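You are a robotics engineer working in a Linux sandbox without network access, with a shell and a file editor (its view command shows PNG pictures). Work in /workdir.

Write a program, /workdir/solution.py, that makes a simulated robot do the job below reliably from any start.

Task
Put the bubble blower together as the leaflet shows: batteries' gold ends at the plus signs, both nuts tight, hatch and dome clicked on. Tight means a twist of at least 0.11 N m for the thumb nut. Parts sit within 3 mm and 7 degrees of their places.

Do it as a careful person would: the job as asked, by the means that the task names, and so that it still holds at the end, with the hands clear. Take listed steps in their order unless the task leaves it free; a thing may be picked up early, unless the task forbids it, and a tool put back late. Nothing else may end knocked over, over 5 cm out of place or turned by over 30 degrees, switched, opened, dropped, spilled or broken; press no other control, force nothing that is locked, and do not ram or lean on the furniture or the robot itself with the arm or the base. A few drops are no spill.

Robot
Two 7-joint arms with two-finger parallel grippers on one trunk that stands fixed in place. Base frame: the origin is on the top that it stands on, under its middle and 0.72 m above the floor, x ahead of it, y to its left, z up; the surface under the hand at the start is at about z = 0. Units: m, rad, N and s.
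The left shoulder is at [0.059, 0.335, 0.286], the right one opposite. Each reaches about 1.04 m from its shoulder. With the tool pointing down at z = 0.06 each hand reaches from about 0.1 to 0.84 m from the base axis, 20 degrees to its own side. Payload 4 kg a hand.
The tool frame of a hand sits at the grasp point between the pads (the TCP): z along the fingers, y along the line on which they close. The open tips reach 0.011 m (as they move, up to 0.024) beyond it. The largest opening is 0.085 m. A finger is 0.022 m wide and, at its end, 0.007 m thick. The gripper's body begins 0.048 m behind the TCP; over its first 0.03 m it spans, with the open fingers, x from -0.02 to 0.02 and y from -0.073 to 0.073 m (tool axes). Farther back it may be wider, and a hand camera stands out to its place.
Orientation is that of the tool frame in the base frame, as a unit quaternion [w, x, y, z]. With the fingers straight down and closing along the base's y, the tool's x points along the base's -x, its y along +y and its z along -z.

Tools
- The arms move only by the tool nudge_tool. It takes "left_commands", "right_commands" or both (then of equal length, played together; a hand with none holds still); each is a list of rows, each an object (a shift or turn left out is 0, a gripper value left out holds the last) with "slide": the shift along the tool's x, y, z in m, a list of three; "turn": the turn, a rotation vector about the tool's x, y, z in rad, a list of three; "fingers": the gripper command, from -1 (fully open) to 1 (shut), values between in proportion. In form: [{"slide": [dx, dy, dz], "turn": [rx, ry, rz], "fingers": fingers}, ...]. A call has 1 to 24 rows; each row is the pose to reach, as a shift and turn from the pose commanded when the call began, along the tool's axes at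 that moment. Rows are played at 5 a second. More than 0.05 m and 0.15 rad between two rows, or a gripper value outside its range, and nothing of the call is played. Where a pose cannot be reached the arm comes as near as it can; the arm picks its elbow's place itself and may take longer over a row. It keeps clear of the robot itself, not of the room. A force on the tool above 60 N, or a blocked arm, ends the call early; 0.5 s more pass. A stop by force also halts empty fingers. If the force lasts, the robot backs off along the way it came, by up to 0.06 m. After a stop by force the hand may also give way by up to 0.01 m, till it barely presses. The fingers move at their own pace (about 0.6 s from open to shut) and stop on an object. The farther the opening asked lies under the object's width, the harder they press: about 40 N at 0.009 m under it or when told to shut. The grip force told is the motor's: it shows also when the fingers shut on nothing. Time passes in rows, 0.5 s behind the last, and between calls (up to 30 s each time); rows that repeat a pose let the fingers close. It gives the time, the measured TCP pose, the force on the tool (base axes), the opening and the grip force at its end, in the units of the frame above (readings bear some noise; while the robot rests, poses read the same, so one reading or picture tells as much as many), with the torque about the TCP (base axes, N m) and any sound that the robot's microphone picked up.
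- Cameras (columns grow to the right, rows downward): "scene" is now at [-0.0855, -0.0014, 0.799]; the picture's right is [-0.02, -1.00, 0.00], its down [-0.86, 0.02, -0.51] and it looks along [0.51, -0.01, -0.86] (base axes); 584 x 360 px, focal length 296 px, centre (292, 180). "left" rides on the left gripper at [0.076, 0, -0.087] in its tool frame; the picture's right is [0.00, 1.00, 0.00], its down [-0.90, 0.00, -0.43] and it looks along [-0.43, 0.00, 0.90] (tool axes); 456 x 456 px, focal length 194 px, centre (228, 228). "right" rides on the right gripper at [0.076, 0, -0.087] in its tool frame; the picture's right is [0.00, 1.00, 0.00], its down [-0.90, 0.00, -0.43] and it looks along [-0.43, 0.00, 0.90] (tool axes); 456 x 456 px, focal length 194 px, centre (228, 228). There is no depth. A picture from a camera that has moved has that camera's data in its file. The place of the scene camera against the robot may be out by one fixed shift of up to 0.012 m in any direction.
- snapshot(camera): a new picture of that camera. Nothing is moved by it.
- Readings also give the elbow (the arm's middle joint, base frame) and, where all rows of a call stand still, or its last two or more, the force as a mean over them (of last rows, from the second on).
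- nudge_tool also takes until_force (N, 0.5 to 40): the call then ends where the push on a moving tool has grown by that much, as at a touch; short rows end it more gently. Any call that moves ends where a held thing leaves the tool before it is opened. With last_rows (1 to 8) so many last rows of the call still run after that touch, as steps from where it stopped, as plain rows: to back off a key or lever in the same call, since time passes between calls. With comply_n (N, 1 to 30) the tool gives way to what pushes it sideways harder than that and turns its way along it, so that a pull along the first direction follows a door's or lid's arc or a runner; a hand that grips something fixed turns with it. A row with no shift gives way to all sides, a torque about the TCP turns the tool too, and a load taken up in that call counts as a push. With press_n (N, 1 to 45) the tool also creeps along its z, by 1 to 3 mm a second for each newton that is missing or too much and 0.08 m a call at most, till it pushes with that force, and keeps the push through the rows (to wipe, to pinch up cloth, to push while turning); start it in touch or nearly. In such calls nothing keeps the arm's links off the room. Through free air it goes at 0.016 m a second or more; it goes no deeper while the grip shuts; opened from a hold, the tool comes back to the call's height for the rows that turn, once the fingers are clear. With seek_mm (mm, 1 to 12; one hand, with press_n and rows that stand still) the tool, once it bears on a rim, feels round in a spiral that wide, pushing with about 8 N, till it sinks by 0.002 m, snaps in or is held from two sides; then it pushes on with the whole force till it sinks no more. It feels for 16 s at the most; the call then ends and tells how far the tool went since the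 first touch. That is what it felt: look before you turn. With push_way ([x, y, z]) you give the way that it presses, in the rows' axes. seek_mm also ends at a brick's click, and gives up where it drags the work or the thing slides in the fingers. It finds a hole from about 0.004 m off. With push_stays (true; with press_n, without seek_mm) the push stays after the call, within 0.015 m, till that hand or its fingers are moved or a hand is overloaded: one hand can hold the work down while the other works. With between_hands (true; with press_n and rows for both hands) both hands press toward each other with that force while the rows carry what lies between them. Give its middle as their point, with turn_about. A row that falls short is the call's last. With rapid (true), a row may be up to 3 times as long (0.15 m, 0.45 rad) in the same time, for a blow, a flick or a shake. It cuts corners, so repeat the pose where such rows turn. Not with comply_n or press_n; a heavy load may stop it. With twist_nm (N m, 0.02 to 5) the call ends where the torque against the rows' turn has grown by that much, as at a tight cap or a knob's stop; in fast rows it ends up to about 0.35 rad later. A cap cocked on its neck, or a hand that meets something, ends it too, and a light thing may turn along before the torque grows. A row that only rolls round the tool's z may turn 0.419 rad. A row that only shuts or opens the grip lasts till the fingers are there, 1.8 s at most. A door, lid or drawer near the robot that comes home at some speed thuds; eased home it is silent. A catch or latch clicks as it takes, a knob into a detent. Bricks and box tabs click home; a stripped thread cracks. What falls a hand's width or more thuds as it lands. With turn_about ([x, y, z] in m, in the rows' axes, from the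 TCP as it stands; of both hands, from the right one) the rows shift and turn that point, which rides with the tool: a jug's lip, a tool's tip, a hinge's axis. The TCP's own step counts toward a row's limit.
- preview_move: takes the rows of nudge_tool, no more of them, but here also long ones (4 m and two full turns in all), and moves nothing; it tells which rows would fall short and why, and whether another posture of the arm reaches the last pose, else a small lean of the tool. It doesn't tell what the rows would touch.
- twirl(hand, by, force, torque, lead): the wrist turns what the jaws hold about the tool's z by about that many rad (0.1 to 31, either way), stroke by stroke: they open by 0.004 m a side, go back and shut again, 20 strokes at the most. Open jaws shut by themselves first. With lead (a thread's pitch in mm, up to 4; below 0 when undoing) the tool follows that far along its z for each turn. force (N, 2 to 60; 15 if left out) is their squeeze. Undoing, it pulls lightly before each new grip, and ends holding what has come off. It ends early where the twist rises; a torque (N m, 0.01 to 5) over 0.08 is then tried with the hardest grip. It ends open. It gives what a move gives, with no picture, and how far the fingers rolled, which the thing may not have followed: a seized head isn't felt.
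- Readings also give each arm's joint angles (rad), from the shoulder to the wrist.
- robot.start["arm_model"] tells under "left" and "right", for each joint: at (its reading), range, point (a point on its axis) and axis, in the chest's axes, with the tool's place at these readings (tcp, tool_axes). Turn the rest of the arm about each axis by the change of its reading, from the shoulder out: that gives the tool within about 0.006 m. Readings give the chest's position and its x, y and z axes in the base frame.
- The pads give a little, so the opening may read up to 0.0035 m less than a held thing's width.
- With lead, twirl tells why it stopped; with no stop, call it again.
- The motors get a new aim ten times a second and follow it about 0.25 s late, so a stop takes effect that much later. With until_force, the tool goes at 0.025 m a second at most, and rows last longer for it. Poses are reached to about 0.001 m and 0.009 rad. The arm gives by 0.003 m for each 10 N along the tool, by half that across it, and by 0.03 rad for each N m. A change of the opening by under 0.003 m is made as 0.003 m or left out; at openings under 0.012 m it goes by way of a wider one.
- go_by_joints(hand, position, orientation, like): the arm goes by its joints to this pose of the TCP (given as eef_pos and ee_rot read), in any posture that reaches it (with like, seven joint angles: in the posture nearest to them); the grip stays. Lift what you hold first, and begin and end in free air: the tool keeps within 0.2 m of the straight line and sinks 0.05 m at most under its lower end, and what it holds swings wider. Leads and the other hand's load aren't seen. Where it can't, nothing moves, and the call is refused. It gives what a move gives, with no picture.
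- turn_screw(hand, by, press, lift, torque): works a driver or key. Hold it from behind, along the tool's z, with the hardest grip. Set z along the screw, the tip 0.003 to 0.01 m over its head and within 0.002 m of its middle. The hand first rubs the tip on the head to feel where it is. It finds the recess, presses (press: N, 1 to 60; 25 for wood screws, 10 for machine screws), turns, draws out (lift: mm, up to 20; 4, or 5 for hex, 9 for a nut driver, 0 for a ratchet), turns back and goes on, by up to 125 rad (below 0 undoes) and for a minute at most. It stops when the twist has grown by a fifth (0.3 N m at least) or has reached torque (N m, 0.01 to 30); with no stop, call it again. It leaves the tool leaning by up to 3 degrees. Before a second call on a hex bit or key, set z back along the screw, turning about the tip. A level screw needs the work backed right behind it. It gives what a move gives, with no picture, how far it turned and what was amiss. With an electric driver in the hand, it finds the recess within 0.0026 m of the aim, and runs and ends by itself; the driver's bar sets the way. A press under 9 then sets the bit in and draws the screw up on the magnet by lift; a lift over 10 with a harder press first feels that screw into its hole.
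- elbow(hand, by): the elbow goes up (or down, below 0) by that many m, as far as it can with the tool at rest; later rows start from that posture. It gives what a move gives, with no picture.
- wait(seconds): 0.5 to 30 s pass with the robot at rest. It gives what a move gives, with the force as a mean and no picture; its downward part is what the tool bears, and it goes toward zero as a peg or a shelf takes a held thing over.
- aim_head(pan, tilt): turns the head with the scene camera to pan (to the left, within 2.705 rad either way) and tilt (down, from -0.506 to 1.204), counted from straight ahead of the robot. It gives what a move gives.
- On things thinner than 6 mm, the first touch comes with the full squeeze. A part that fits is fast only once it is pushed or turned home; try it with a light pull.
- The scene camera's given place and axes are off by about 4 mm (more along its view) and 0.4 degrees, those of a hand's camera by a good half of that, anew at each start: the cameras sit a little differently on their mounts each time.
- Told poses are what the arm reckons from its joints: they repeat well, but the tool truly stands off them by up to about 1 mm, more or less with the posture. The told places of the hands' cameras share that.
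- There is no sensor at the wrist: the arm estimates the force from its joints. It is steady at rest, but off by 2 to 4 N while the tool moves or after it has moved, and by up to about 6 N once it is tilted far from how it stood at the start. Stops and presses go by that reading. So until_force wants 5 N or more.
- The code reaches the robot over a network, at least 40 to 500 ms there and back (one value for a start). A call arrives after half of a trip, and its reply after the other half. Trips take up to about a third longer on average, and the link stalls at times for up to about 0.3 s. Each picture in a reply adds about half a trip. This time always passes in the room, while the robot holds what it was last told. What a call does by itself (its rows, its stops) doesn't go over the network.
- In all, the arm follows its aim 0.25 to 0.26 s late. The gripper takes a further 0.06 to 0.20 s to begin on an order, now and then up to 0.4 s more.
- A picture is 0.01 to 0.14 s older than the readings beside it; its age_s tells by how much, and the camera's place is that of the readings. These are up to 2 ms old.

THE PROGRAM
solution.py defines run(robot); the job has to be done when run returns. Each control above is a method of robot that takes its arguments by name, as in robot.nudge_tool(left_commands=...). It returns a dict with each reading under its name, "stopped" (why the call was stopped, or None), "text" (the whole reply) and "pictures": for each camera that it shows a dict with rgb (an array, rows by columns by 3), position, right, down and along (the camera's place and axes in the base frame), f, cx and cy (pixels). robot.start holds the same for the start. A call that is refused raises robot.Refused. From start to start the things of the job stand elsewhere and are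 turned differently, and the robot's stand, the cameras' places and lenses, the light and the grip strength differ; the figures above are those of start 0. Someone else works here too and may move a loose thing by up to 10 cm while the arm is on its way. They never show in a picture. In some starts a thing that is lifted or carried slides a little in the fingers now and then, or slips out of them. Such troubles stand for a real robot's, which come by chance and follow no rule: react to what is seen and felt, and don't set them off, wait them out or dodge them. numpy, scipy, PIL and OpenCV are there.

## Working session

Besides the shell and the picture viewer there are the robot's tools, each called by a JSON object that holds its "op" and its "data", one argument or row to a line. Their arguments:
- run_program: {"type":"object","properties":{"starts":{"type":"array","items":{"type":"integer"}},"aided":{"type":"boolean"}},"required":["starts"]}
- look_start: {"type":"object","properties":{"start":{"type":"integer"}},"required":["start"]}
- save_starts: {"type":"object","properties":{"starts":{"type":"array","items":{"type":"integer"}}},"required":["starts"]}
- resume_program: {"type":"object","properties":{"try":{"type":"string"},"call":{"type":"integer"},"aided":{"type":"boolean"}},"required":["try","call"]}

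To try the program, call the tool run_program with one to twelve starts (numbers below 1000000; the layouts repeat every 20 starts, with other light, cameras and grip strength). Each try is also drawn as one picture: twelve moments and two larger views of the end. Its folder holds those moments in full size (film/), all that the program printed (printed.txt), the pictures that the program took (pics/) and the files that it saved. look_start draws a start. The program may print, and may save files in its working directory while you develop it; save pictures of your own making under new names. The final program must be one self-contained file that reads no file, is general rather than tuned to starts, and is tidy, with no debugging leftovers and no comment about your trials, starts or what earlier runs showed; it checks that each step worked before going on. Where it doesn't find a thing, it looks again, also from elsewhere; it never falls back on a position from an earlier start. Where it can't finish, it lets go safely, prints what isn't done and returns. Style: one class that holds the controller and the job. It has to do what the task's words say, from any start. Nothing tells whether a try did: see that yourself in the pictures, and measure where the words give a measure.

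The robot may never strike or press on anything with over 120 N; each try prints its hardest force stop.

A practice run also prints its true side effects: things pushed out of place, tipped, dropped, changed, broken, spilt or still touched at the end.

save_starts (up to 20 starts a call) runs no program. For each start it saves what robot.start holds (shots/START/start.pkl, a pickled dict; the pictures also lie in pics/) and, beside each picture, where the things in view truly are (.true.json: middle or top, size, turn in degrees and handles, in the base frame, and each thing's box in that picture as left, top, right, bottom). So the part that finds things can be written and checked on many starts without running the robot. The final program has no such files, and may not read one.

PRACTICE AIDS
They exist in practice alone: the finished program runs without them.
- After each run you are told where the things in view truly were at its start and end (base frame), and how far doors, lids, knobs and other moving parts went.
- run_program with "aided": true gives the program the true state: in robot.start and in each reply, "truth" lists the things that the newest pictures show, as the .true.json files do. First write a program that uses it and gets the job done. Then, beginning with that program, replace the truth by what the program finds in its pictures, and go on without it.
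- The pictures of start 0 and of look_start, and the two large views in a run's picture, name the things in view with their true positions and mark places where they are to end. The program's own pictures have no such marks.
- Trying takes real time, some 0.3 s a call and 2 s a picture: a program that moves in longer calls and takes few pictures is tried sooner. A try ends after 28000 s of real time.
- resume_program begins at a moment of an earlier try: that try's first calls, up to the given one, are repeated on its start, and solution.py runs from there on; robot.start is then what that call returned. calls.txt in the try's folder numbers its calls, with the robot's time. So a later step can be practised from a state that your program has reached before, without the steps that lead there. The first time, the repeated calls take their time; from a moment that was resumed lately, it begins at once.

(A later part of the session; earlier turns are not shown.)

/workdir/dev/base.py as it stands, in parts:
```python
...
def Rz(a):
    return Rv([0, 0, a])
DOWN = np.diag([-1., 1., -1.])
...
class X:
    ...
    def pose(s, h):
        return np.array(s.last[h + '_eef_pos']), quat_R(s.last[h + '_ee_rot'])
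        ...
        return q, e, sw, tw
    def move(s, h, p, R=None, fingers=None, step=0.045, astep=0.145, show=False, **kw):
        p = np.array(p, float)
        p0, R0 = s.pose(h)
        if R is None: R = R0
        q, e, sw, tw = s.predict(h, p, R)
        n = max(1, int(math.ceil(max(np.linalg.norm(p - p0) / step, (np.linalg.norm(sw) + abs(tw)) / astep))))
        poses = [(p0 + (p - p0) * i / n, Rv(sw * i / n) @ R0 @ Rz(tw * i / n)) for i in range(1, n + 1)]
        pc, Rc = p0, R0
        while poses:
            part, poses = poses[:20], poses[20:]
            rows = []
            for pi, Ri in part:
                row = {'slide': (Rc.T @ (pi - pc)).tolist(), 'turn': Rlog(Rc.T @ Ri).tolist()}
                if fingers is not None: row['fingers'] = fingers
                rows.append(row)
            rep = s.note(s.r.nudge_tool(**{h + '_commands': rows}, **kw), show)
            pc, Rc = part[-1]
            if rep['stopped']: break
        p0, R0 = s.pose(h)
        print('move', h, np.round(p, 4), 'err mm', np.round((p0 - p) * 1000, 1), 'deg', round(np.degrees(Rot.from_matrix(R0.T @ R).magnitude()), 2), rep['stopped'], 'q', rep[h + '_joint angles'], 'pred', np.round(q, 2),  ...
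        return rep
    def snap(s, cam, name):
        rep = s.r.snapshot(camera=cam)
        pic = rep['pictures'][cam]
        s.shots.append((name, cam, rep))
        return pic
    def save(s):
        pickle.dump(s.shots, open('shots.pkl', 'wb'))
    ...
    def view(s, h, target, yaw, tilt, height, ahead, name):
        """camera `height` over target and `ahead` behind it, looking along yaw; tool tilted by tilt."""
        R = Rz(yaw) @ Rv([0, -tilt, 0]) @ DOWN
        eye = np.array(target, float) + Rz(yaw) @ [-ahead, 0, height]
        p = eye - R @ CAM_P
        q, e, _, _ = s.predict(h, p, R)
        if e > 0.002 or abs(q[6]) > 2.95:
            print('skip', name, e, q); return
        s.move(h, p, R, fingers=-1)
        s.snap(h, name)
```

{"op": "run_program", "data": {
  "starts": [0],
  "aided": true
}}

```text
start 0: the program ran to its end; ended at 139 s after 109 calls; force stops 0; side effects: none; picture: runs/004_start0/film.png
truly, at the start (base frame, m): bubble blower body middle [0.576, 0.087, 0.029], turned 63.0 degrees; toy motor middle [0.478, -0.115, 0.014], turned 110.0 degrees; soap pump middle [0.201, 0.012, 0.02], turned -149.0 degrees; toy speaker middle [0.231, 0.184, 0.011], turned 149.0 degrees; soap tank middle [0.348, 0.182, 0.014], turned -130.0 degrees; toy trigger middle [0.135, 0.047, 0.019], turned -38.0 degrees; large gear middle [0.403, 0.073, 0.015], turned 32.0 degrees; small gear middle [0.175, 0.204, 0.009], turned 33.0 degrees; bubble blower cover middle [0.866, 0.098, 0.026], turned 153.0 degrees; fan wheel middle [0.26, 0.014, 0.015], turned 17.0 degrees; bubble nozzle middle [0.09, -0.099, 0.02], turned -24.0 degrees; battery middle [0.84, -0.086, 0.013], turned 180.0 degrees; toy switch middle [0.081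, 0.09, 0.019], turned 156.0 degrees; battery middle [0.755, -0.086, 0.013], turned 180.0 degrees; thumb nut middle [0.403, -0.123, 0.014], turned -29.0 degrees; thumb nut middle [0.287, -0.119, 0.014], turned -48.0 degrees
truly, at the end (base frame, m): bubble blower body middle [0.459, 0.009, 0.029], turned 17.0 degrees; toy motor middle [0.474, -0.118, 0.014], turned 125.0 degrees; soap pump middle [0.201, 0.012, 0.02], turned -149.0 degrees; toy speaker middle [0.231, 0.184, 0.011], turned 149.0 degrees; soap tank middle [0.348, 0.182, 0.014], turned -130.0 degrees; toy trigger middle [0.135, 0.048, 0.019], turned -38.0 degrees; large gear middle [0.375, 0.102, 0.015], turned 32.0 degrees; small gear middle [0.175, 0.204, 0.009], turned 33.0 degrees; bubble blower cover middle [0.866, 0.098, 0.026], turned 153.0 degrees; fan wheel middle [0.26, 0.014, 0.015], turned 17.0 degrees; bubble nozzle middle [0.09, -0.099, 0.02], turned -24.0 degrees; battery middle [0.84, -0.086, 0.013], turned 180.0 degrees; toy switch middle [0.081, 0.09, 0.019], turned 156.0 degrees; battery middle [0.755, -0.086, 0.013], turned 180.0 degrees; thumb nut middle [0.403, -0.123, 0.014], turned -29.0 degrees; thumb nut middle [0.287, -0.119, 0.014], turned -48.0 degrees
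6  2.53073    -0.21420483  0.19701226
 -0.39640209]
move left [0.0883 0.0585 0.0503] err mm [ 0.8  0.5 -2.1] deg 0.83 None q [1.299, 0.504, -0.019, 2.339, -0.305, 0.401, -0.784] pred [ 1.3   0.49 -0.02  2.35 -0.32  0.39 -0.77] 0.0 t 114.8
move left [0.1543 0.0235 0.0503] err mm [-1.2  0.6  0.9] deg 0.4 None q [1.164, 0.545, 0.01, 2.187, -0.257, 0.51, -0.686] pred [ 1.16  0.55  0.01  2.18 -0.25  0.52 -0.68] 0.0 t 117.2
move left [0.2133 0.0255 0.0503] err mm [ 1.  -0.1  0.2] deg 0.48 None q [1.019, 0.585, 0.024, 2.089, -0.218, 0.593, -0.571] pred [ 1.03  0.58  0.03  2.1  -0.22  0.59 -0.57] 0.0002 t 118.6
move left [ 0.1253 -0.0515  0.0503] err mm [-1.4  0.1 -0.6] deg 0.41 None q [1.323, 0.628, 0.031, 1.979, -0.244, 0.625, -0.846] pred [ 1.31  0.63  0.03  1.98 -0.25  0.63 -0.84] 0.0 t 120.5
move left [ 0.2403 -0.1075  0.0503] err mm [ 0.9  1.  -0.2] deg 0.38 None q [1.143, 0.761, 0.072, 1.651, -0.222, 0.84, -0.693] pred [ 1.14  0.76  0.06  1.64 -0.21  0.84 -0.71] 0.0 t 122.5
move left [0.35 0.15 0.1 ] err mm [-0.6 -0.7  1.2] deg 0.2 None q [0.586, 0.482, 0.101, 2.016, -0.127, 0.792, -0.159] pred [ 0.59  0.49  0.11  2.02 -0.13  0.79 -0.15] 0.0 t 125.2
move left [0.3921 0.1199 0.0503] err mm [-0.2  0.3 -0.2] deg 0.43 None q [0.586, 0.66, -0.079, 1.904, 0.227, 0.714, 0.513] pred [ 0.57  0.66 -0.09  1.91  0.24  0.71  0.5 ] 0.0 t 127.8
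move left [0.3371 0.2289 0.0503] err mm [ 0.9 -0.2 -0. ] deg 0.35 None q [0.436, 0.525, -0.04, 2.253, 0.304, 0.473, 0.59] pred [ 0.44  0.53 -0.04  2.25  0.29  0.48  0.6 ] 0.0 t 130.2
skip speaker55 0.020089173562558023 [0.70418343 0.43386478 0.01012463 2.53073    0.31456048 0.28093122
 0.33869749]
skip sgear56 0.1279800571390621 [ 0.81380191  0.35369522 -0.00602547  2.53073     0.36532578  0.21591902
  0.15947471]
move left [0.1241 0.0939 0.0503] err mm [ 0.5 -0.4 -0.2] deg 0.22 None q [1.229, 0.497, -0.105, 2.346, 0.126, 0.456, -0.103] pred [ 1.23  0.5  -0.1   2.35  0.11  0.45 -0.09] 0.0 t 133.3
move left [0.1901 0.0589 0.0503] err mm [-1.1  0.3  0.7] deg 0.24 None q [1.066, 0.553, -0.11, 2.176, 0.15, 0.569, 0.045] pred [ 1.07  0.56 -0.1   2.18  0.15  0.57  0.04] 0.0 t 135.5
move left [0.2491 0.0609 0.0503] err mm [-0.1 -0.3  0.2] deg 0.24 None q [0.941, 0.586, -0.077, 2.089, 0.152, 0.618, 0.202] pred [ 0.93  0.59 -0.1   2.09  0.18  0.61  0.17] 0.0002 t 137.1
move left [0.35 0.15 0.1 ] err mm [0.2 0.2 0. ] deg 0.11 None q [0.581, 0.475, -0.073, 2.04, 0.185, 0.754, 0.55] pred [ 0.59  0.48 -0.07  2.04  0.18  0.75  0.55] 0.0 t 139.1
```

```bash
cd /workdir; grep -v '^ ' runs/004_start0/printed.txt | cut -c1-150 | head -48
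```

```text
move right [ 0.3  -0.38  0.42] err mm [0.  0.  0.1] deg 0.26 None q [-0.183, -0.166, 0.019, 1.646, 0.007, 1.658, -2.44] pred [-0.52 -0.16 -0.24  1.64 
skip all0 5.621338004743707e-05 [ 0.20486139  0.95729735 -0.6186493   1.06924386  0.52162784  1.25840535
move left [0.5611 0.0435 0.128 ] err mm [0.4 0.9 0.2] deg 0.22 None q [0.773, 0.82, 0.503, 1.276, -0.396, 1.141, -1.487] pred [ 0.12  0.96 -0.86  1.24
move left [0.53   0.0871 0.128 ] err mm [-0.3  0.  -0.1] deg 0.25 None q [0.581, 0.688, 0.178, 1.475, -0.134, 0.991, -0.365] pred [ 0.59  0.69  0.19  
move left [0.5569 0.1288 0.128 ] err mm [-0.1 -0.5 -0.3] deg 0.26 None q [0.325, 0.707, -0.105, 1.436, 0.084, 1.004, 0.693] pred [ 0.31  0.71 -0.12  1
move left [0.6009 0.1257 0.128 ] err mm [ 0.7 -0.1  0.5] deg 0.26 None q [0.173, 0.824, -0.363, 1.248, 0.29, 1.119, 1.587] pred [ 0.18  0.82 -0.36  1.
move left [0.6079 0.0615 0.0698] err mm [-0.7  0.7 -0.7] deg 0.42 None q [0.464, 0.956, -0.199, 1.157, 0.414, 1.096, 1.255] pred [ 0.46  0.96 -0.2   1
move left [0.5343 0.0934 0.0698] err mm [-0.2  0.3  1.3] deg 0.62 None q [0.456, 0.803, -0.204, 1.501, 0.433, 0.925, 1.176] pred [ 0.46  0.8  -0.2   1
move left [0.5706 0.1647 0.0698] err mm [ 0.7  0.2 -0. ] deg 0.13 None q [0.305, 0.798, -0.202, 1.515, 0.452, 0.883, 1.297] pred [ 0.31  0.8  -0.2   1
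move left [0.6092 0.2404 0.0698] err mm [-1.   0.2 -1.1] deg 0.02 None q [0.157, 0.815, -0.19, 1.478, 0.443, 0.869, 1.464] pred [ 0.15  0.82 -0.21  1.
move left [0.6603 0.1863 0.0698] err mm [ 1.1 -0.1  0.1] deg 0.42 None q [0.237, 0.951, -0.201, 1.166, 0.419, 1.056, 1.475] pred [ 0.24  0.94 -0.2   1
move left [0.5181 0.0323 0.0698] err mm [-0.1 -0.2  0.2] deg 0.41 None q [0.593, 0.93, 0.058, 1.185, -0.063, 1.222, -0.056] pred [ 0.6   0.93  0.07  1
move left [0.4446 0.0642 0.0698] err mm [-0.8 -0.6  0.4] deg 0.17 None q [0.613, 0.778, 0.044, 1.532, -0.061, 1.03, -0.072] pred [ 0.62  0.78  0.05  1
move left [0.4809 0.1355 0.0698] err mm [ 0.2 -0.1 -0.2] deg 0.36 None q [0.478, 0.777, 0.077, 1.541, -0.056, 1.03, 0.089] pred [ 0.47  0.77  0.06  1.
move left [0.5195 0.2112 0.0698] err mm [-0.1  0.7  0.1] deg 0.4 None q [0.328, 0.785, 0.091, 1.513, -0.023, 1.033, 0.229] pred [ 0.33  0.79  0.09  1.
move left [0.5705 0.1572 0.0698] err mm [-0.5 -0.6 -0.6] deg 0.48 None q [0.386, 0.922, 0.086, 1.215, -0.037, 1.211, 0.162] pred [ 0.38  0.92  0.09  1
move left [ 0.5474 -0.0575  0.0698] err mm [2.  0.8 2.3] deg 0.59 None q [0.717, 0.955, 0.326, 1.161, -0.536, 1.096, -1.375] pred [ 0.73  0.96  0.34  
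move left [ 0.4738 -0.0257  0.0698] err mm [-0.4 -0.6  0.1] deg 0.16 None q [0.789, 0.805, 0.33, 1.511, -0.56, 0.916, -1.299] pred [ 0.78  0.8   0.31 
move left [0.5102 0.0456 0.0698] err mm [-0.6  0.5 -0.2] deg 0.28 None q [0.635, 0.798, 0.323, 1.531, -0.546, 0.935, -1.15] pred [ 0.64  0.8   0.33  1
move left [0.5488 0.1213 0.0698] err mm [ 0.2 -1.2  0.6] deg 0.56 None q [0.478, 0.806, 0.325, 1.504, -0.531, 0.965, -1.014] pred [ 0.48  0.81  0.33  
move left [0.5998 0.0673 0.0698] err mm [ 0.5  2.3 -1. ] deg 0.42 None q [0.504, 0.942, 0.335, 1.203, -0.524, 1.122, -1.152] pred [ 0.51  0.94  0.34  
move left [ 0.6191 -0.0503  0.0698] err mm [-0.2 -0.1 -0.6] deg 0.21 None q [0.846, 1.014, 0.625, 1.148, -0.724, 0.993, -2.391] pred [ 0.85  1.02  0.6
move left [ 0.5455 -0.0184  0.0698] err mm [ 0.1 -1.1  0.1] deg 0.21 None q [0.941, 0.867, 0.627, 1.497, -0.763, 0.831, -2.272] pred [ 0.93  0.86  0.6
move left [0.5819 0.0529 0.0698] err mm [0.  0.3 0.2] deg 0.21 None q [0.782, 0.853, 0.604, 1.515, -0.766, 0.836, -2.117] pred [ 0.79  0.85  0.61  1.5
move left [0.6205 0.1286 0.0698] err mm [0.1 0.1 0.6] deg 0.55 None q [0.618, 0.864, 0.59, 1.484, -0.759, 0.862, -1.979] pred [ 0.61  0.87  0.59  1.48
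move left [0.6715 0.0745 0.0698] err mm [-1.   0.1  0.1] deg 0.24 None q [0.625, 0.993, 0.606, 1.185, -0.742, 1.009, -2.152] pred [ 0.63  0.99  0.61  
move left [0.429  0.0325 0.0503] err mm [ 1.4 -0.6 -0.2] deg 0.21 None q [1.018, 0.71, 0.557, 1.915, -0.791, 0.593, -2.08] pred [ 1.02  0.71  0.55  1.
move left [0.374  0.1415 0.0503] err mm [-0.8  0.6 -0.1] deg 0.21 None q [0.789, 0.548, 0.421, 2.262, -0.909, 0.375, -1.726] pred [ 0.79  0.55  0.43  
skip speaker27 0.013697619994212085 [ 0.68816922  0.43765072 -0.02163834  2.53073    -1.28760395  0.03547157
skip sgear28 0.11346204300234282 [ 0.33481136  0.457099   -0.64171743  2.53073    -1.25475074 -0.26659081
move left [0.161  0.0065 0.0503] err mm [-1.4  0.4  0.7] deg 0.34 None q [1.735, 0.536, 0.564, 2.356, -0.953, 0.29, -2.48] pred [ 1.72  0.54  0.55  2.
move left [ 0.227  -0.0285  0.0503] err mm [ 1.1 -0.2  0.1] deg 0.48 None q [1.573, 0.611, 0.597, 2.185, -0.892, 0.419, -2.409] pred [ 1.59  0.61  0.6
move left [ 0.286  -0.0265  0.0503] err mm [-0.5  1.  -0.4] deg 0.32 None q [1.436, 0.648, 0.609, 2.098, -0.855, 0.485, -2.328] pred [ 1.43  0.65  0.6
move left [ 0.198  -0.1035  0.0503] err mm [1.7 0.1 0.7] deg 0.14 None q [1.758, 0.717, 0.693, 1.984, -0.813, 0.562, -2.672] pred [ 1.76  0.72  0.69  
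move left [ 0.313  -0.1595  0.0503] err mm [-2.  -1.   0.4] deg 0.44 None q [1.52, 0.855, 0.695, 1.658, -0.777, 0.745, -2.621] pred [ 1.52  0.86  0.7 
move left [0.35 0.15 0.1 ] err mm [1.  0.4 0.5] deg 0.0 None q [1.0, 0.401, 0.67, 2.295, -0.74, 0.51, -1.876] pred [ 1.01  0.4   0.68  2.3  -0.75  0.5
move left [0.3747 0.0341 0.0503] err mm [ 0.2 -0.3 -0.3] deg 0.16 None q [0.834, 0.665, 0.274, 1.911, -0.536, 0.658, -1.121] pred [ 0.84  0.66  0.28  
move left [0.3197 0.1431 0.0503] err mm [-0.5  0.5  0.2] deg 0.24 None q [0.623, 0.525, 0.197, 2.258, -0.585, 0.461, -0.857] pred [ 0.63  0.53  0.2   
skip speaker36 0.016858910095522407 [ 0.69216737  0.4363414  -0.02330279  2.53073    -0.79785447  0.19571733
skip sgear37 0.12242059898847556 [ 0.6136095   0.3802013  -0.28130164  2.53073    -0.9355953   0.05266773
move left [0.1067 0.0081 0.0503] err mm [-0.7  1.2 -0.6] deg 0.34 None q [1.454, 0.496, 0.178, 2.347, -0.754, 0.291, -1.515] pred [ 1.44  0.49  0.17  
move left [ 0.1727 -0.0269  0.0503] err mm [ 1.3 -0.6  0.1] deg 0.38 None q [1.339, 0.562, 0.251, 2.169, -0.663, 0.44, -1.461] pred [ 1.34  0.56  0.25
move left [ 0.2317 -0.0249  0.0503] err mm [-1.1 -0.3  0.2] deg 0.3 None q [1.196, 0.59, 0.26, 2.098, -0.635, 0.499, -1.36] pred [ 1.2   0.59  0.27  2
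move left [ 0.1437 -0.1019  0.0503] err mm [-0.6  0.2  0.3] deg 0.21 None q [1.531, 0.642, 0.333, 1.981, -0.644, 0.545, -1.658] pred [ 1.51  0.64  0.3
move left [ 0.2587 -0.1579  0.0503] err mm [ 0.6  0.  -0.1] deg 0.29 None q [1.326, 0.789, 0.365, 1.639, -0.581, 0.773, -1.587] pred [ 1.33  0.79  0.3
move left [0.0527 0.0511 0.0503] err mm [-0.1  1.1 -1.3] deg 0.54 None q [1.468, 0.454, -0.03, 2.51, -0.927, 0.098, -1.511] pred [ 1.49  0.45  0.01  2
move left [0.35 0.15 0.1 ] err mm [ 0.6 -1.5 -0.2] deg 0.26 None q [0.653, 0.435, 0.304, 2.142, -0.449, 0.668, -0.946] pred [ 0.64  0.43  0.3   2.15 -
move left [0.3563 0.0845 0.0503] err mm [ 4.5 -1.7  4.9] deg 1.21 None q [0.668, 0.639, 0.052, 1.915, -0.147, 0.716, -0.272] pred [ 0.67  0.65  0.04  
```

View /workdir/runs/004_start0/film.png

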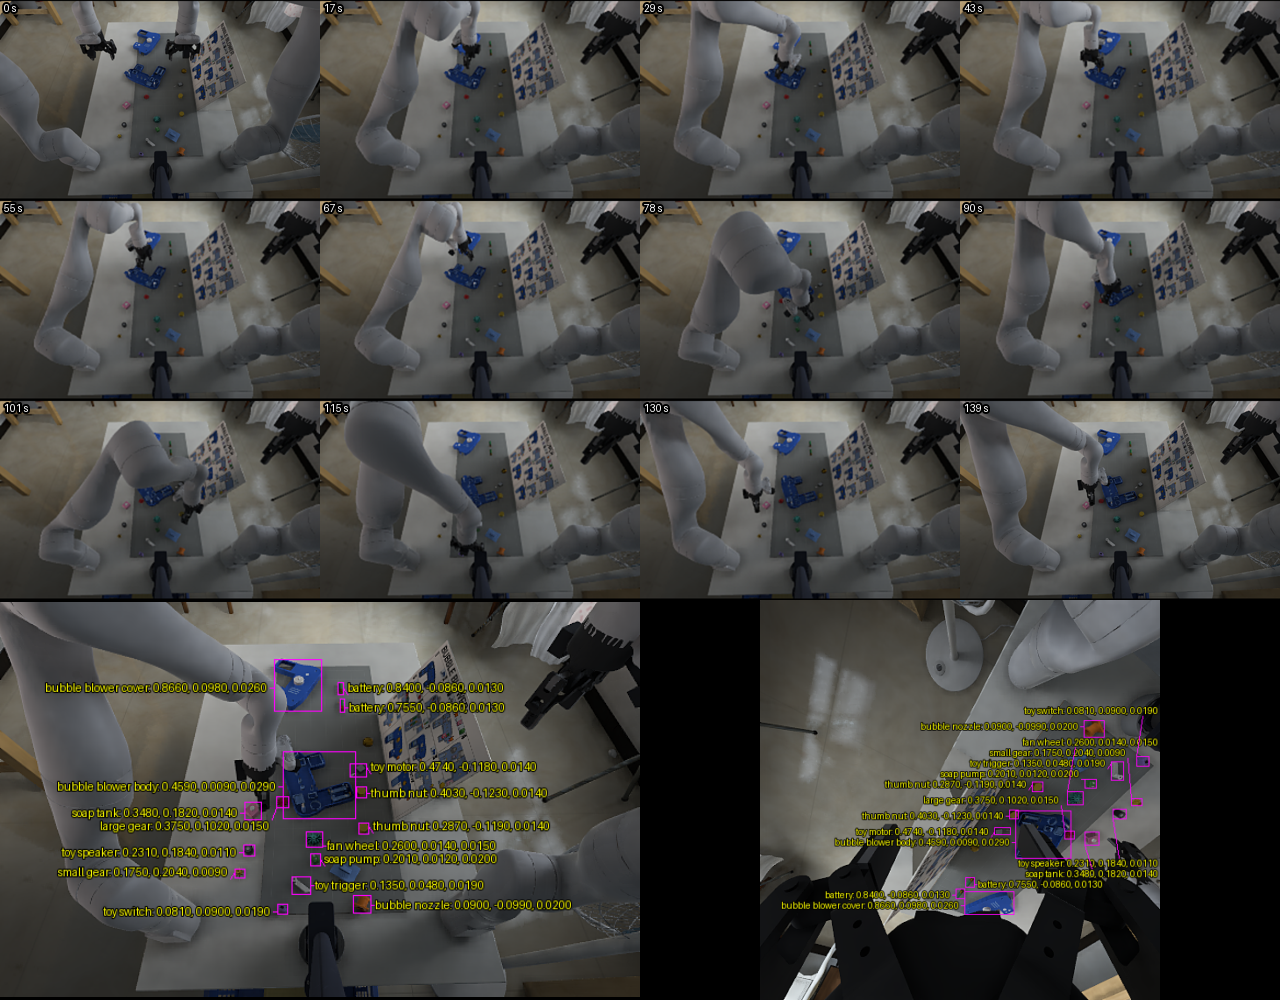

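```bash
cd /workdir; cat > dev/util.py <<'EOF'
import pickle, numpy as np, cv2
def bright(i, g=1.8):
    return (255*np.clip(i/255.*g,0,1)**0.8).astype(np.uint8)
def proj(p, X):
    d=np.asarray(X,float)-p['position']; z=d@p['along']
    return np.stack([p['cx']+p['f']*(d@p['right'])/z, p['cy']+p['f']*(d@p['down'])/z],-1)
def crop(img,c,r,size=340,interp=cv2.INTER_LANCZOS4):
    k=size/(2*r)
    M=np.array([[k,0,size/2-k*c[0]],[0,k,size/2-k*c[1]]])
    return cv2.warpAffine(img,M,(size,size),flags=interp)
def sheet(ims,cols,name):
    ims=list(ims)
    while len(ims)%cols: ims.append(np.zeros_like(ims[0]))
    cv2.imwrite(f'/workdir/pics/{name}.png',np.vstack([np.hstack(ims[i:i+cols]) for i in range(0,len(ims),cols)])[:,:,::-1])
EOF
python3 -c "
import sys; sys.path.insert(0,'dev')
from util import *
import re
S=pickle.load(open('runs/004_start0/shots.pkl','rb'))
print([s[0] for s in S])
parts = {'lgear': (0.403, 0.073), 'tank': (0.348, 0.182), 'speaker': (0.231, 0.184), 'sgear': (0.175, 0.204), 'trigger': (0.135, 0.047), 'pump': (0.201, 0.012), 'fan': (0.26, 0.014), 'hatch': (0.172, -0.063), 'nut': (0.287, -0.119), 'switch': (0.081, 0.09)}
ims=[]
for n0,c0 in parts.items():
  for n,c,r in S:
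    if re.sub(r'\d','',n)==n0:
        p=r['pictures'][c]; ims.append(crop(bright(p['rgb'],2),proj(p,[*c0,0.018]),80 if n0 in('hatch','trigger') else 55,300))
sheet(ims[:15],5,'p1'); sheet(ims[15:],5,'p2')
"

```

```text
['all1', 'all2', 'all3', 'all4', 'b5', 'b6', 'b7', 'b8', 'b9', 'b10', 'b11', 'b12', 'b13', 'b14', 'b15', 'b16', 'b17', 'b18', 'b19', 'b20', 'b21', 'b22', 'b23', 'b24', 'lgear25', 'tank26', 'trigger29', 'pump30', 'fan31', 'hatch32', 'nut33', 'lgear34', 'tank35', 'trigger38', 'pump39', 'fan40', 'hatch41', 'nut42', 'switch43', 'lgear44', 'tank45', 'trigger48', 'pump49', 'fan50', 'hatch51', 'nut52', 'lgear53', 'tank54', 'trigger57', 'pump58', 'fan59']
```

View /workdir/pics/p1.png

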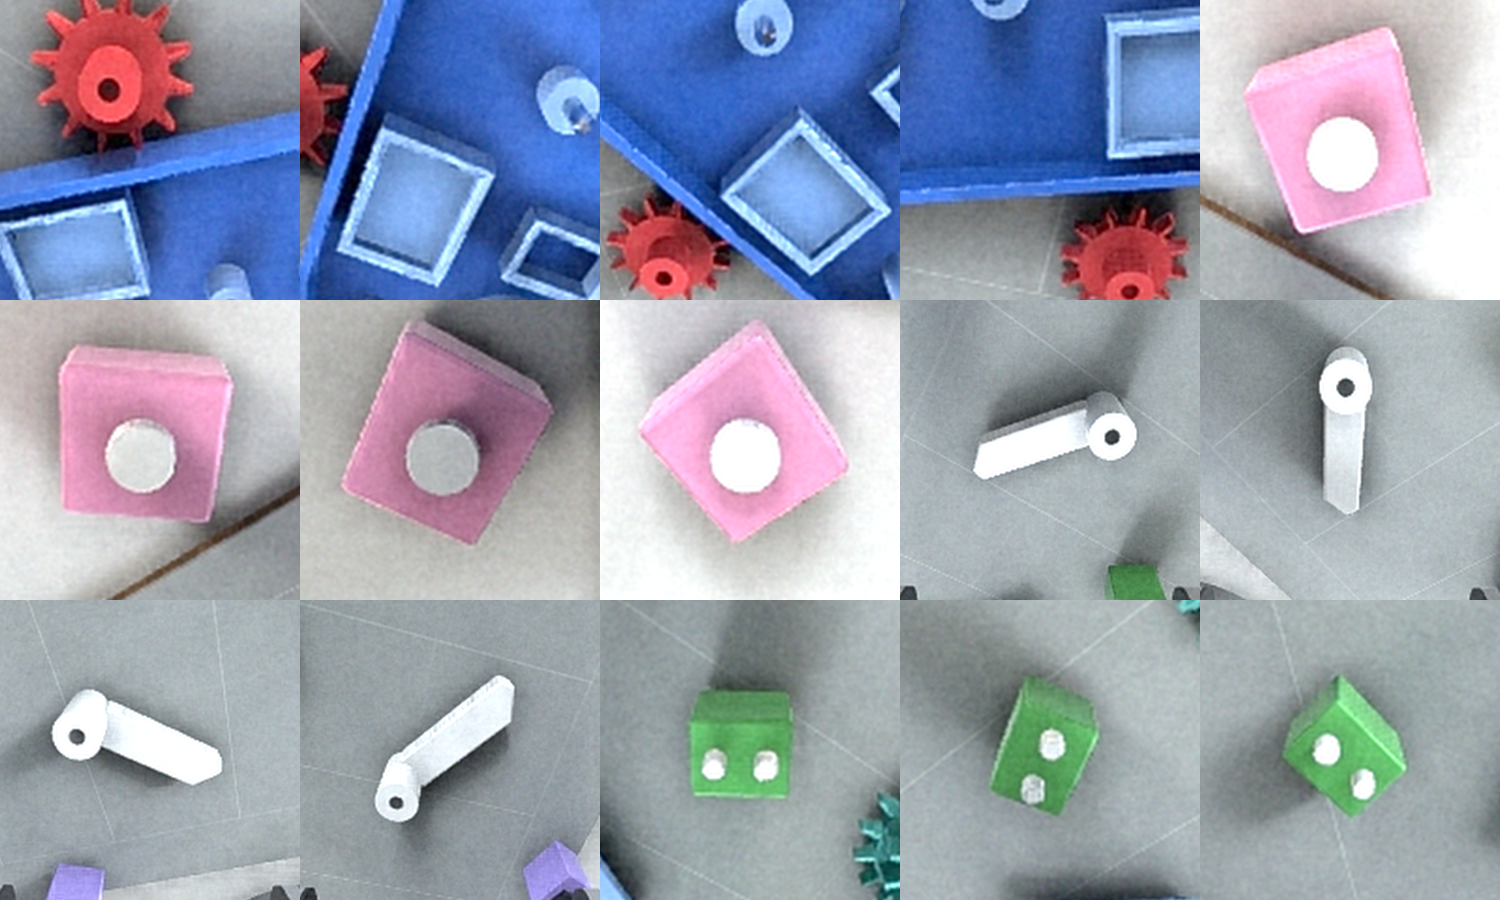

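View /workdir/pics/p2.png

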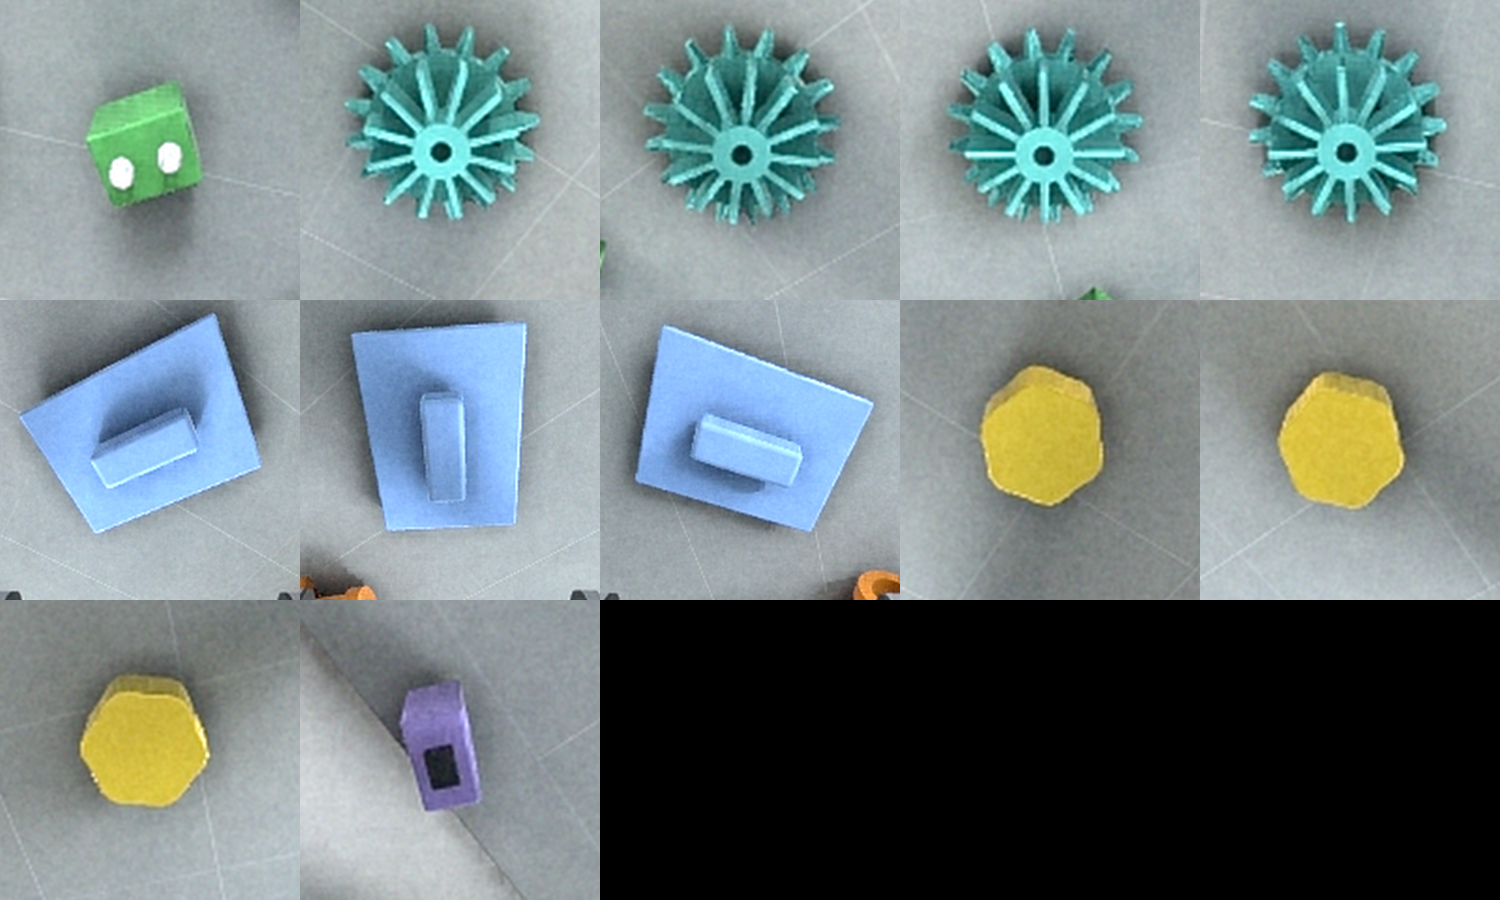

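```bash
cd /workdir; python3 - <<'EOF'
s=open('dev/base.py').read()
s=s.replace("""        s.move(h, p, R, fingers=-1)
        s.snap(h, name)""","""        p0, _ = s.pose(h)
        if p[2] < 0.085 or p0[2] < 0.085:
            if p0[2] < 0.085: s.move(h, [p0[0], p0[1], 0.095], quiet=True)
            s.move(h, [p[0], p[1], max(p[2], 0.095)], R, fingers=-1, quiet=True)
        s.move(h, p, R, fingers=-1)
        s.snap(h, name)""")
s=s.replace("show=False, **kw):\n        p = np.array","show=False, quiet=False, **kw):\n        p = np.array")
s=s.replace("        print('move', h,","        if not quiet: print('move', h,")
s=s.replace("print('skip', name, e, q)","print('skip', name, round(e, 3), np.round(q, 2))")
s=s.replace(", 'pred', np.round(q, 2), round(e, 4)","")
open('dev/base.py','w').write(s)
EOF
cat dev/base.py > solution.py; cat >> solution.py <<'EOF'

def run(robot):
    x = X(robot)
    x.move('left', [0.3, 0.55, 0.35], Rz(1.0) @ DOWN)
    h = 'right'
    x.move(h, [0.4, -0.05, 0.2], Rz(1.0) @ DOWN)
    k = 0
    parts = {'speaker': (0.231, 0.184), 'sgear': (0.175, 0.204), 'lgear': (0.403, 0.073), 'nozzle': (0.09, -0.099), 'switch': (0.081, 0.09)}
    for yaw in (1.0, 2.4, -2.4, -1.2):
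        for n, p in parts.items():
            if n in ('nozzle', 'switch') and yaw in (1.0, -1.2): continue
            x.view(h, [p[0], p[1], 0.015], yaw, 0.1, 0.115, 0.04, f'{n}{k}'); k += 1
        x.move(h, [0.35, 0.0, 0.1])
    parts = {'motor': (0.478, -0.115), 'dome': (0.59, -0.161), 'bat': (0.755, -0.086)}
    for yaw in (-1.2, -2.2, -0.5):
        for n, p in parts.items():
            x.view(h, [p[0], p[1], 0.015], yaw, 0.1 if n != 'bat' else 0.3, 0.115, 0.05, f'{n}{k}'); k += 1
    x.move(h, [0.5, -0.05, 0.15])
    # oblique
    parts = {'speaker': (0.231, 0.184), 'sgear': (0.175, 0.204), 'tank': (0.348, 0.182), 'lgear': (0.403, 0.073), 'fan': (0.26, 0.014), 'pump': (0.201, 0.012), 'trigger': (0.135, 0.047), 'hatch': (0.172, -0.063), 'nut': (0.287, -0.119)}
    for n, p in parts.items():
        x.view(h, [p[0], p[1], 0.015], 2.0, 0.7, 0.055, 0.09, f'o{n}{k}'); k += 1
    x.move(h, [0.35, -0.05, 0.15], Rz(1.0) @ DOWN)
    for n, p in {'motor': (0.478, -0.115), 'bat': (0.755, -0.086)}.items():
        x.view(h, [p[0], p[1], 0.015], 0.3, 0.6, 0.06, 0.09, f'o{n}{k}'); k += 1
    x.move(h, [0.4, -0.05, 0.2], Rz(0.5) @ DOWN)
    x.move(h, [0.3, -0.38, 0.42], Rz(0.5) @ DOWN)
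    h = 'left'
    x.move(h, [0.6, 0.2, 0.2], Rz(-1.2) @ DOWN)
    for yaw, tilt in ((-1.2, 0.3), (-0.7, 0.45), (-1.8, 0.1), (0.6, 0.4), (1.2, 0.2)):
        for c in ((0.84, 0.05), (0.85, 0.15)):
            x.view(h, [c[0], c[1], 0.03], yaw, tilt, 0.15, 0.06, f'cover{k}'); k += 1
    x.save()
EOF
```

```text
(no output)
```

{"op": "run_program", "data": {
  "starts": [0],
  "aided": true
}}

```text
start 0: the program ran to its end; ended at 187 s after 129 calls; force stops 0; side effects: none; picture: runs/005_start0/film.png
truly, at the start (base frame, m): bubble blower body middle [0.576, 0.087, 0.029], turned 63.0 degrees; toy motor middle [0.478, -0.115, 0.014], turned 110.0 degrees; soap pump middle [0.201, 0.012, 0.02], turned -149.0 degrees; toy speaker middle [0.231, 0.184, 0.011], turned 149.0 degrees; soap tank middle [0.348, 0.182, 0.014], turned -130.0 degrees; toy trigger middle [0.135, 0.047, 0.019], turned -38.0 degrees; large gear middle [0.403, 0.073, 0.015], turned 32.0 degrees; small gear middle [0.175, 0.204, 0.009], turned 33.0 degrees; bubble blower cover middle [0.866, 0.098, 0.026], turned 153.0 degrees; fan wheel middle [0.26, 0.014, 0.015], turned 17.0 degrees; bubble nozzle middle [0.09, -0.099, 0.02], turned -24.0 degrees; battery middle [0.84, -0.086, 0.013], turned 180.0 degrees; toy switch middle [0.081, 0.09, 0.019], turned 156.0 degrees; battery middle [0.755, -0.086, 0.013], turned 180.0 degrees; thumb nut middle [0.403, -0.123, 0.014], turned -29.0 degrees; thumb nut middle [0.287, -0.119, 0.014], turned -48.0 degrees
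truly, at the end (base frame, m): bubble blower body middle [0.576, 0.087, 0.029], turned 63.0 degrees; toy motor middle [0.478, -0.115, 0.014], turned 110.0 degrees; soap pump middle [0.201, 0.012, 0.02], turned -149.0 degrees; toy speaker middle [0.284, 0.181, 0.011], turned 149.0 degrees; soap tank middle [0.348, 0.182, 0.014], turned -130.0 degrees; toy trigger middle [0.135, 0.047, 0.019], turned -38.0 degrees; large gear middle [0.403, 0.073, 0.015], turned 32.0 degrees; small gear middle [0.175, 0.204, 0.009], turned 33.0 degrees; bubble blower cover middle [0.866, 0.098, 0.026], turned 153.0 degrees; fan wheel middle [0.26, 0.014, 0.015], turned 17.0 degrees; bubble nozzle middle [0.09, -0.099, 0.02], turned -24.0 degrees; battery middle [0.84, -0.086, 0.013], turned 180.0 degrees; toy switch middle [0.081, 0.09, 0.019], turned 156.0 degrees; battery middle [0.755, -0.086, 0.013], turned 180.0 degrees; thumb nut middle [0.403, -0.123, 0.014], turned -29.0 degrees; thumb nut middle [0.287, -0.119, 0.014], turned -48.0 degrees
.15] err mm [-0.9 -0.6 -0.1] deg 0.25 None q [0.572, 0.606, -0.246, 1.628, 0.553, 0.908, 1.527] t 121.9
skip ospeaker25 0.0 [ 0.39  1.08 -0.93  1.9   1.12  0.16 -3.05]
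skip osgear26 0.0 [ 0.67  0.93 -0.65  1.94  1.17 -0.07  2.97]
move right [0.3379 0.204  0.0524] err mm [0.5 0.  1.4] deg 0.35 None q [0.716, 0.897, -0.087, 1.648, -1.112, 0.67, -0.97] t 131.4
move right [0.3929 0.095  0.0524] err mm [ 0.4  1.1 -0.2] deg 0.26 None q [0.506, 0.869, -0.031, 1.73, -1.061, 0.798, -0.796] t 135.2
move right [0.2499 0.036  0.0524] err mm [ 0.1  0.1 -0.7] deg 0.39 None q [0.353, 0.77, -0.325, 2.241, -1.477, 0.471, -0.281] t 139.0
move right [0.1909 0.034  0.0524] err mm [ 0.3  0.  -0.9] deg 0.18 None q [0.656, 0.721, -0.063, 2.405, -1.833, 0.654, -0.01] t 142.7
move right [0.1249 0.069  0.0524] err mm [-0.1 -0.2  0.1] deg 0.1 None q [0.96, 0.717, -0.012, 2.468, -2.157, 0.716, 0.059] t 146.7
skip ohatch32 0.06 [ 0.55  0.73  0.03  2.53 -1.89  0.77  0.31]
move right [ 0.2769 -0.097   0.0524] err mm [-0.6 -0.8 -0.5] deg 0.18 None q [0.211, 0.719, 0.061, 2.339, -1.23, 0.764, -0.105] t 151.4
move right [ 0.35 -0.05  0.15] err mm [0.2 0.5 1. ] deg 0.25 None q [1.485, 0.593, 1.068, 1.916, -0.621, 1.002, -2.276] t 154.9
move right [ 0.4989 -0.1085  0.0461] err mm [ 0.1  0.  -0.2] deg 0.19 None q [1.201, 0.895, 0.932, 2.307, -2.334, 0.63, -1.265] t 159.4
move right [ 0.7759 -0.0795  0.0461] err mm [ 0.1 -0.1 -0.3] deg 0.28 None q [0.712, 1.096, 0.733, 1.342, -1.328, 0.515, -2.258] t 164.4
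move right [ 0.4  -0.05  0.2 ] err mm [-0.1  1.   0.8] deg 0.33 None q [1.4, 0.606, 1.124, 1.719, -0.588, 1.194, -2.759] t 167.5
move right [ 0.3  -0.38  0.42] err mm [0.4 0.1 1.4] deg 0.33 None q [1.606, -0.628, 0.852, 1.658, 0.489, 1.895, 2.951] t 178.5
move left [0.6 0.2 0.2] err mm [0.1 0.3 2.2] deg 0.51 None q [0.335, 0.661, 0.194, 1.262, -0.129, 1.227, -2.087] t 186.6
skip cover36 0.244 [ 0.22  1.54  0.54  0.03 -0.79  1.69 -2.48]
skip cover37 0.218 [ 0.1   1.53  0.46  0.03 -0.74  1.72 -2.32]
skip cover38 0.107 [ 0.28  1.45  0.37  0.03 -0.53  1.38 -2.79]
skip cover39 0.05 [ 0.16  1.42  0.26  0.03 -0.49  1.37 -2.62]
skip cover40 0.359 [ 0.19  1.59  0.66  0.03 -0.89  1.99 -2.15]
skip cover41 0.337 [ 0.11  1.6   0.51  0.03 -0.73  2.04 -1.93]
skip cover42 0.095 [ 0.38  1.41  1.36  0.03 -1.02  1.48  2.06]
skip cover43 0.088 [ 0.26  1.42  0.98  0.03 -0.68  1.51  2.21]
skip cover44 0.147 [ 0.3   1.36  1.9   0.03 -1.72  1.56  1.42]
skip cover45 0.102 [ 0.21  1.39  1.65  0.03 -1.47  1.61  1.6 ]
```

```bash
cd /workdir; python3 -c "
import sys; sys.path.insert(0,'dev')
from util import *
import re
S=pickle.load(open('runs/005_start0/shots.pkl','rb'))
print([(s[0],[t['centre'][0] for t in s[2]['truth'] if 'speaker' in t['name']]) for s in S])
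parts = {'lgear': (0.403, 0.073), 'tank': (0.348, 0.182), 'speaker': (0.284, 0.181), 'sgear': (0.175, 0.204), 'trigger': (0.135, 0.047), 'pump': (0.201, 0.012), 'fan': (0.26, 0.014), 'hatch': (0.172, -0.063), 'nut': (0.287, -0.119), 'switch': (0.081, 0.09),'motor': (0.478, -0.115), 'dome': (0.59, -0.161), 'bat': (0.755, -0.086),'nozzle': (0.09, -0.099)}
ims=[]
for n0,c0 in parts.items():
  for n,c,r in S:
    if re.sub(r'\d','',n) in (n0,'o'+n0):
        p=r['pictures'][c]; ims.append(crop(bright(p['rgb'],2),proj(p,[*c0,0.015]),70 if n0 in('hatch','trigger','motor','bat') else 50,300))
print(len(ims))
sheet(ims[:15],5,'p1'); sheet(ims[15:],5,'p2')
"

```

```text
[('speaker0', [0.284]), ('sgear1', [0.284]), ('lgear2', [0.284]), ('speaker3', [0.284]), ('sgear4', [0.284]), ('lgear5', [0.284]), ('nozzle6', [0.284]), ('switch7', [0.284]), ('speaker8', [0.284]), ('sgear9', [0.284]), ('lgear10', [0.284]), ('switch12', [0.284]), ('speaker13', [0.284]), ('sgear14', [0.284]), ('lgear15', [0.284]), ('motor16', [0.284]), ('dome17', [0.284]), ('motor19', [0.284]), ('dome20', [0.284]), ('motor22', [0.284]), ('dome23', [0.284]), ('bat24', [0.284]), ('otank27', [0.284]), ('olgear28', [0.284]), ('ofan29', [0.284]), ('opump30', [0.284]), ('otrigger31', [0.284]), ('onut33', [0.284]), ('omotor34', [0.284]), ('obat35', [0.284])]
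30
```

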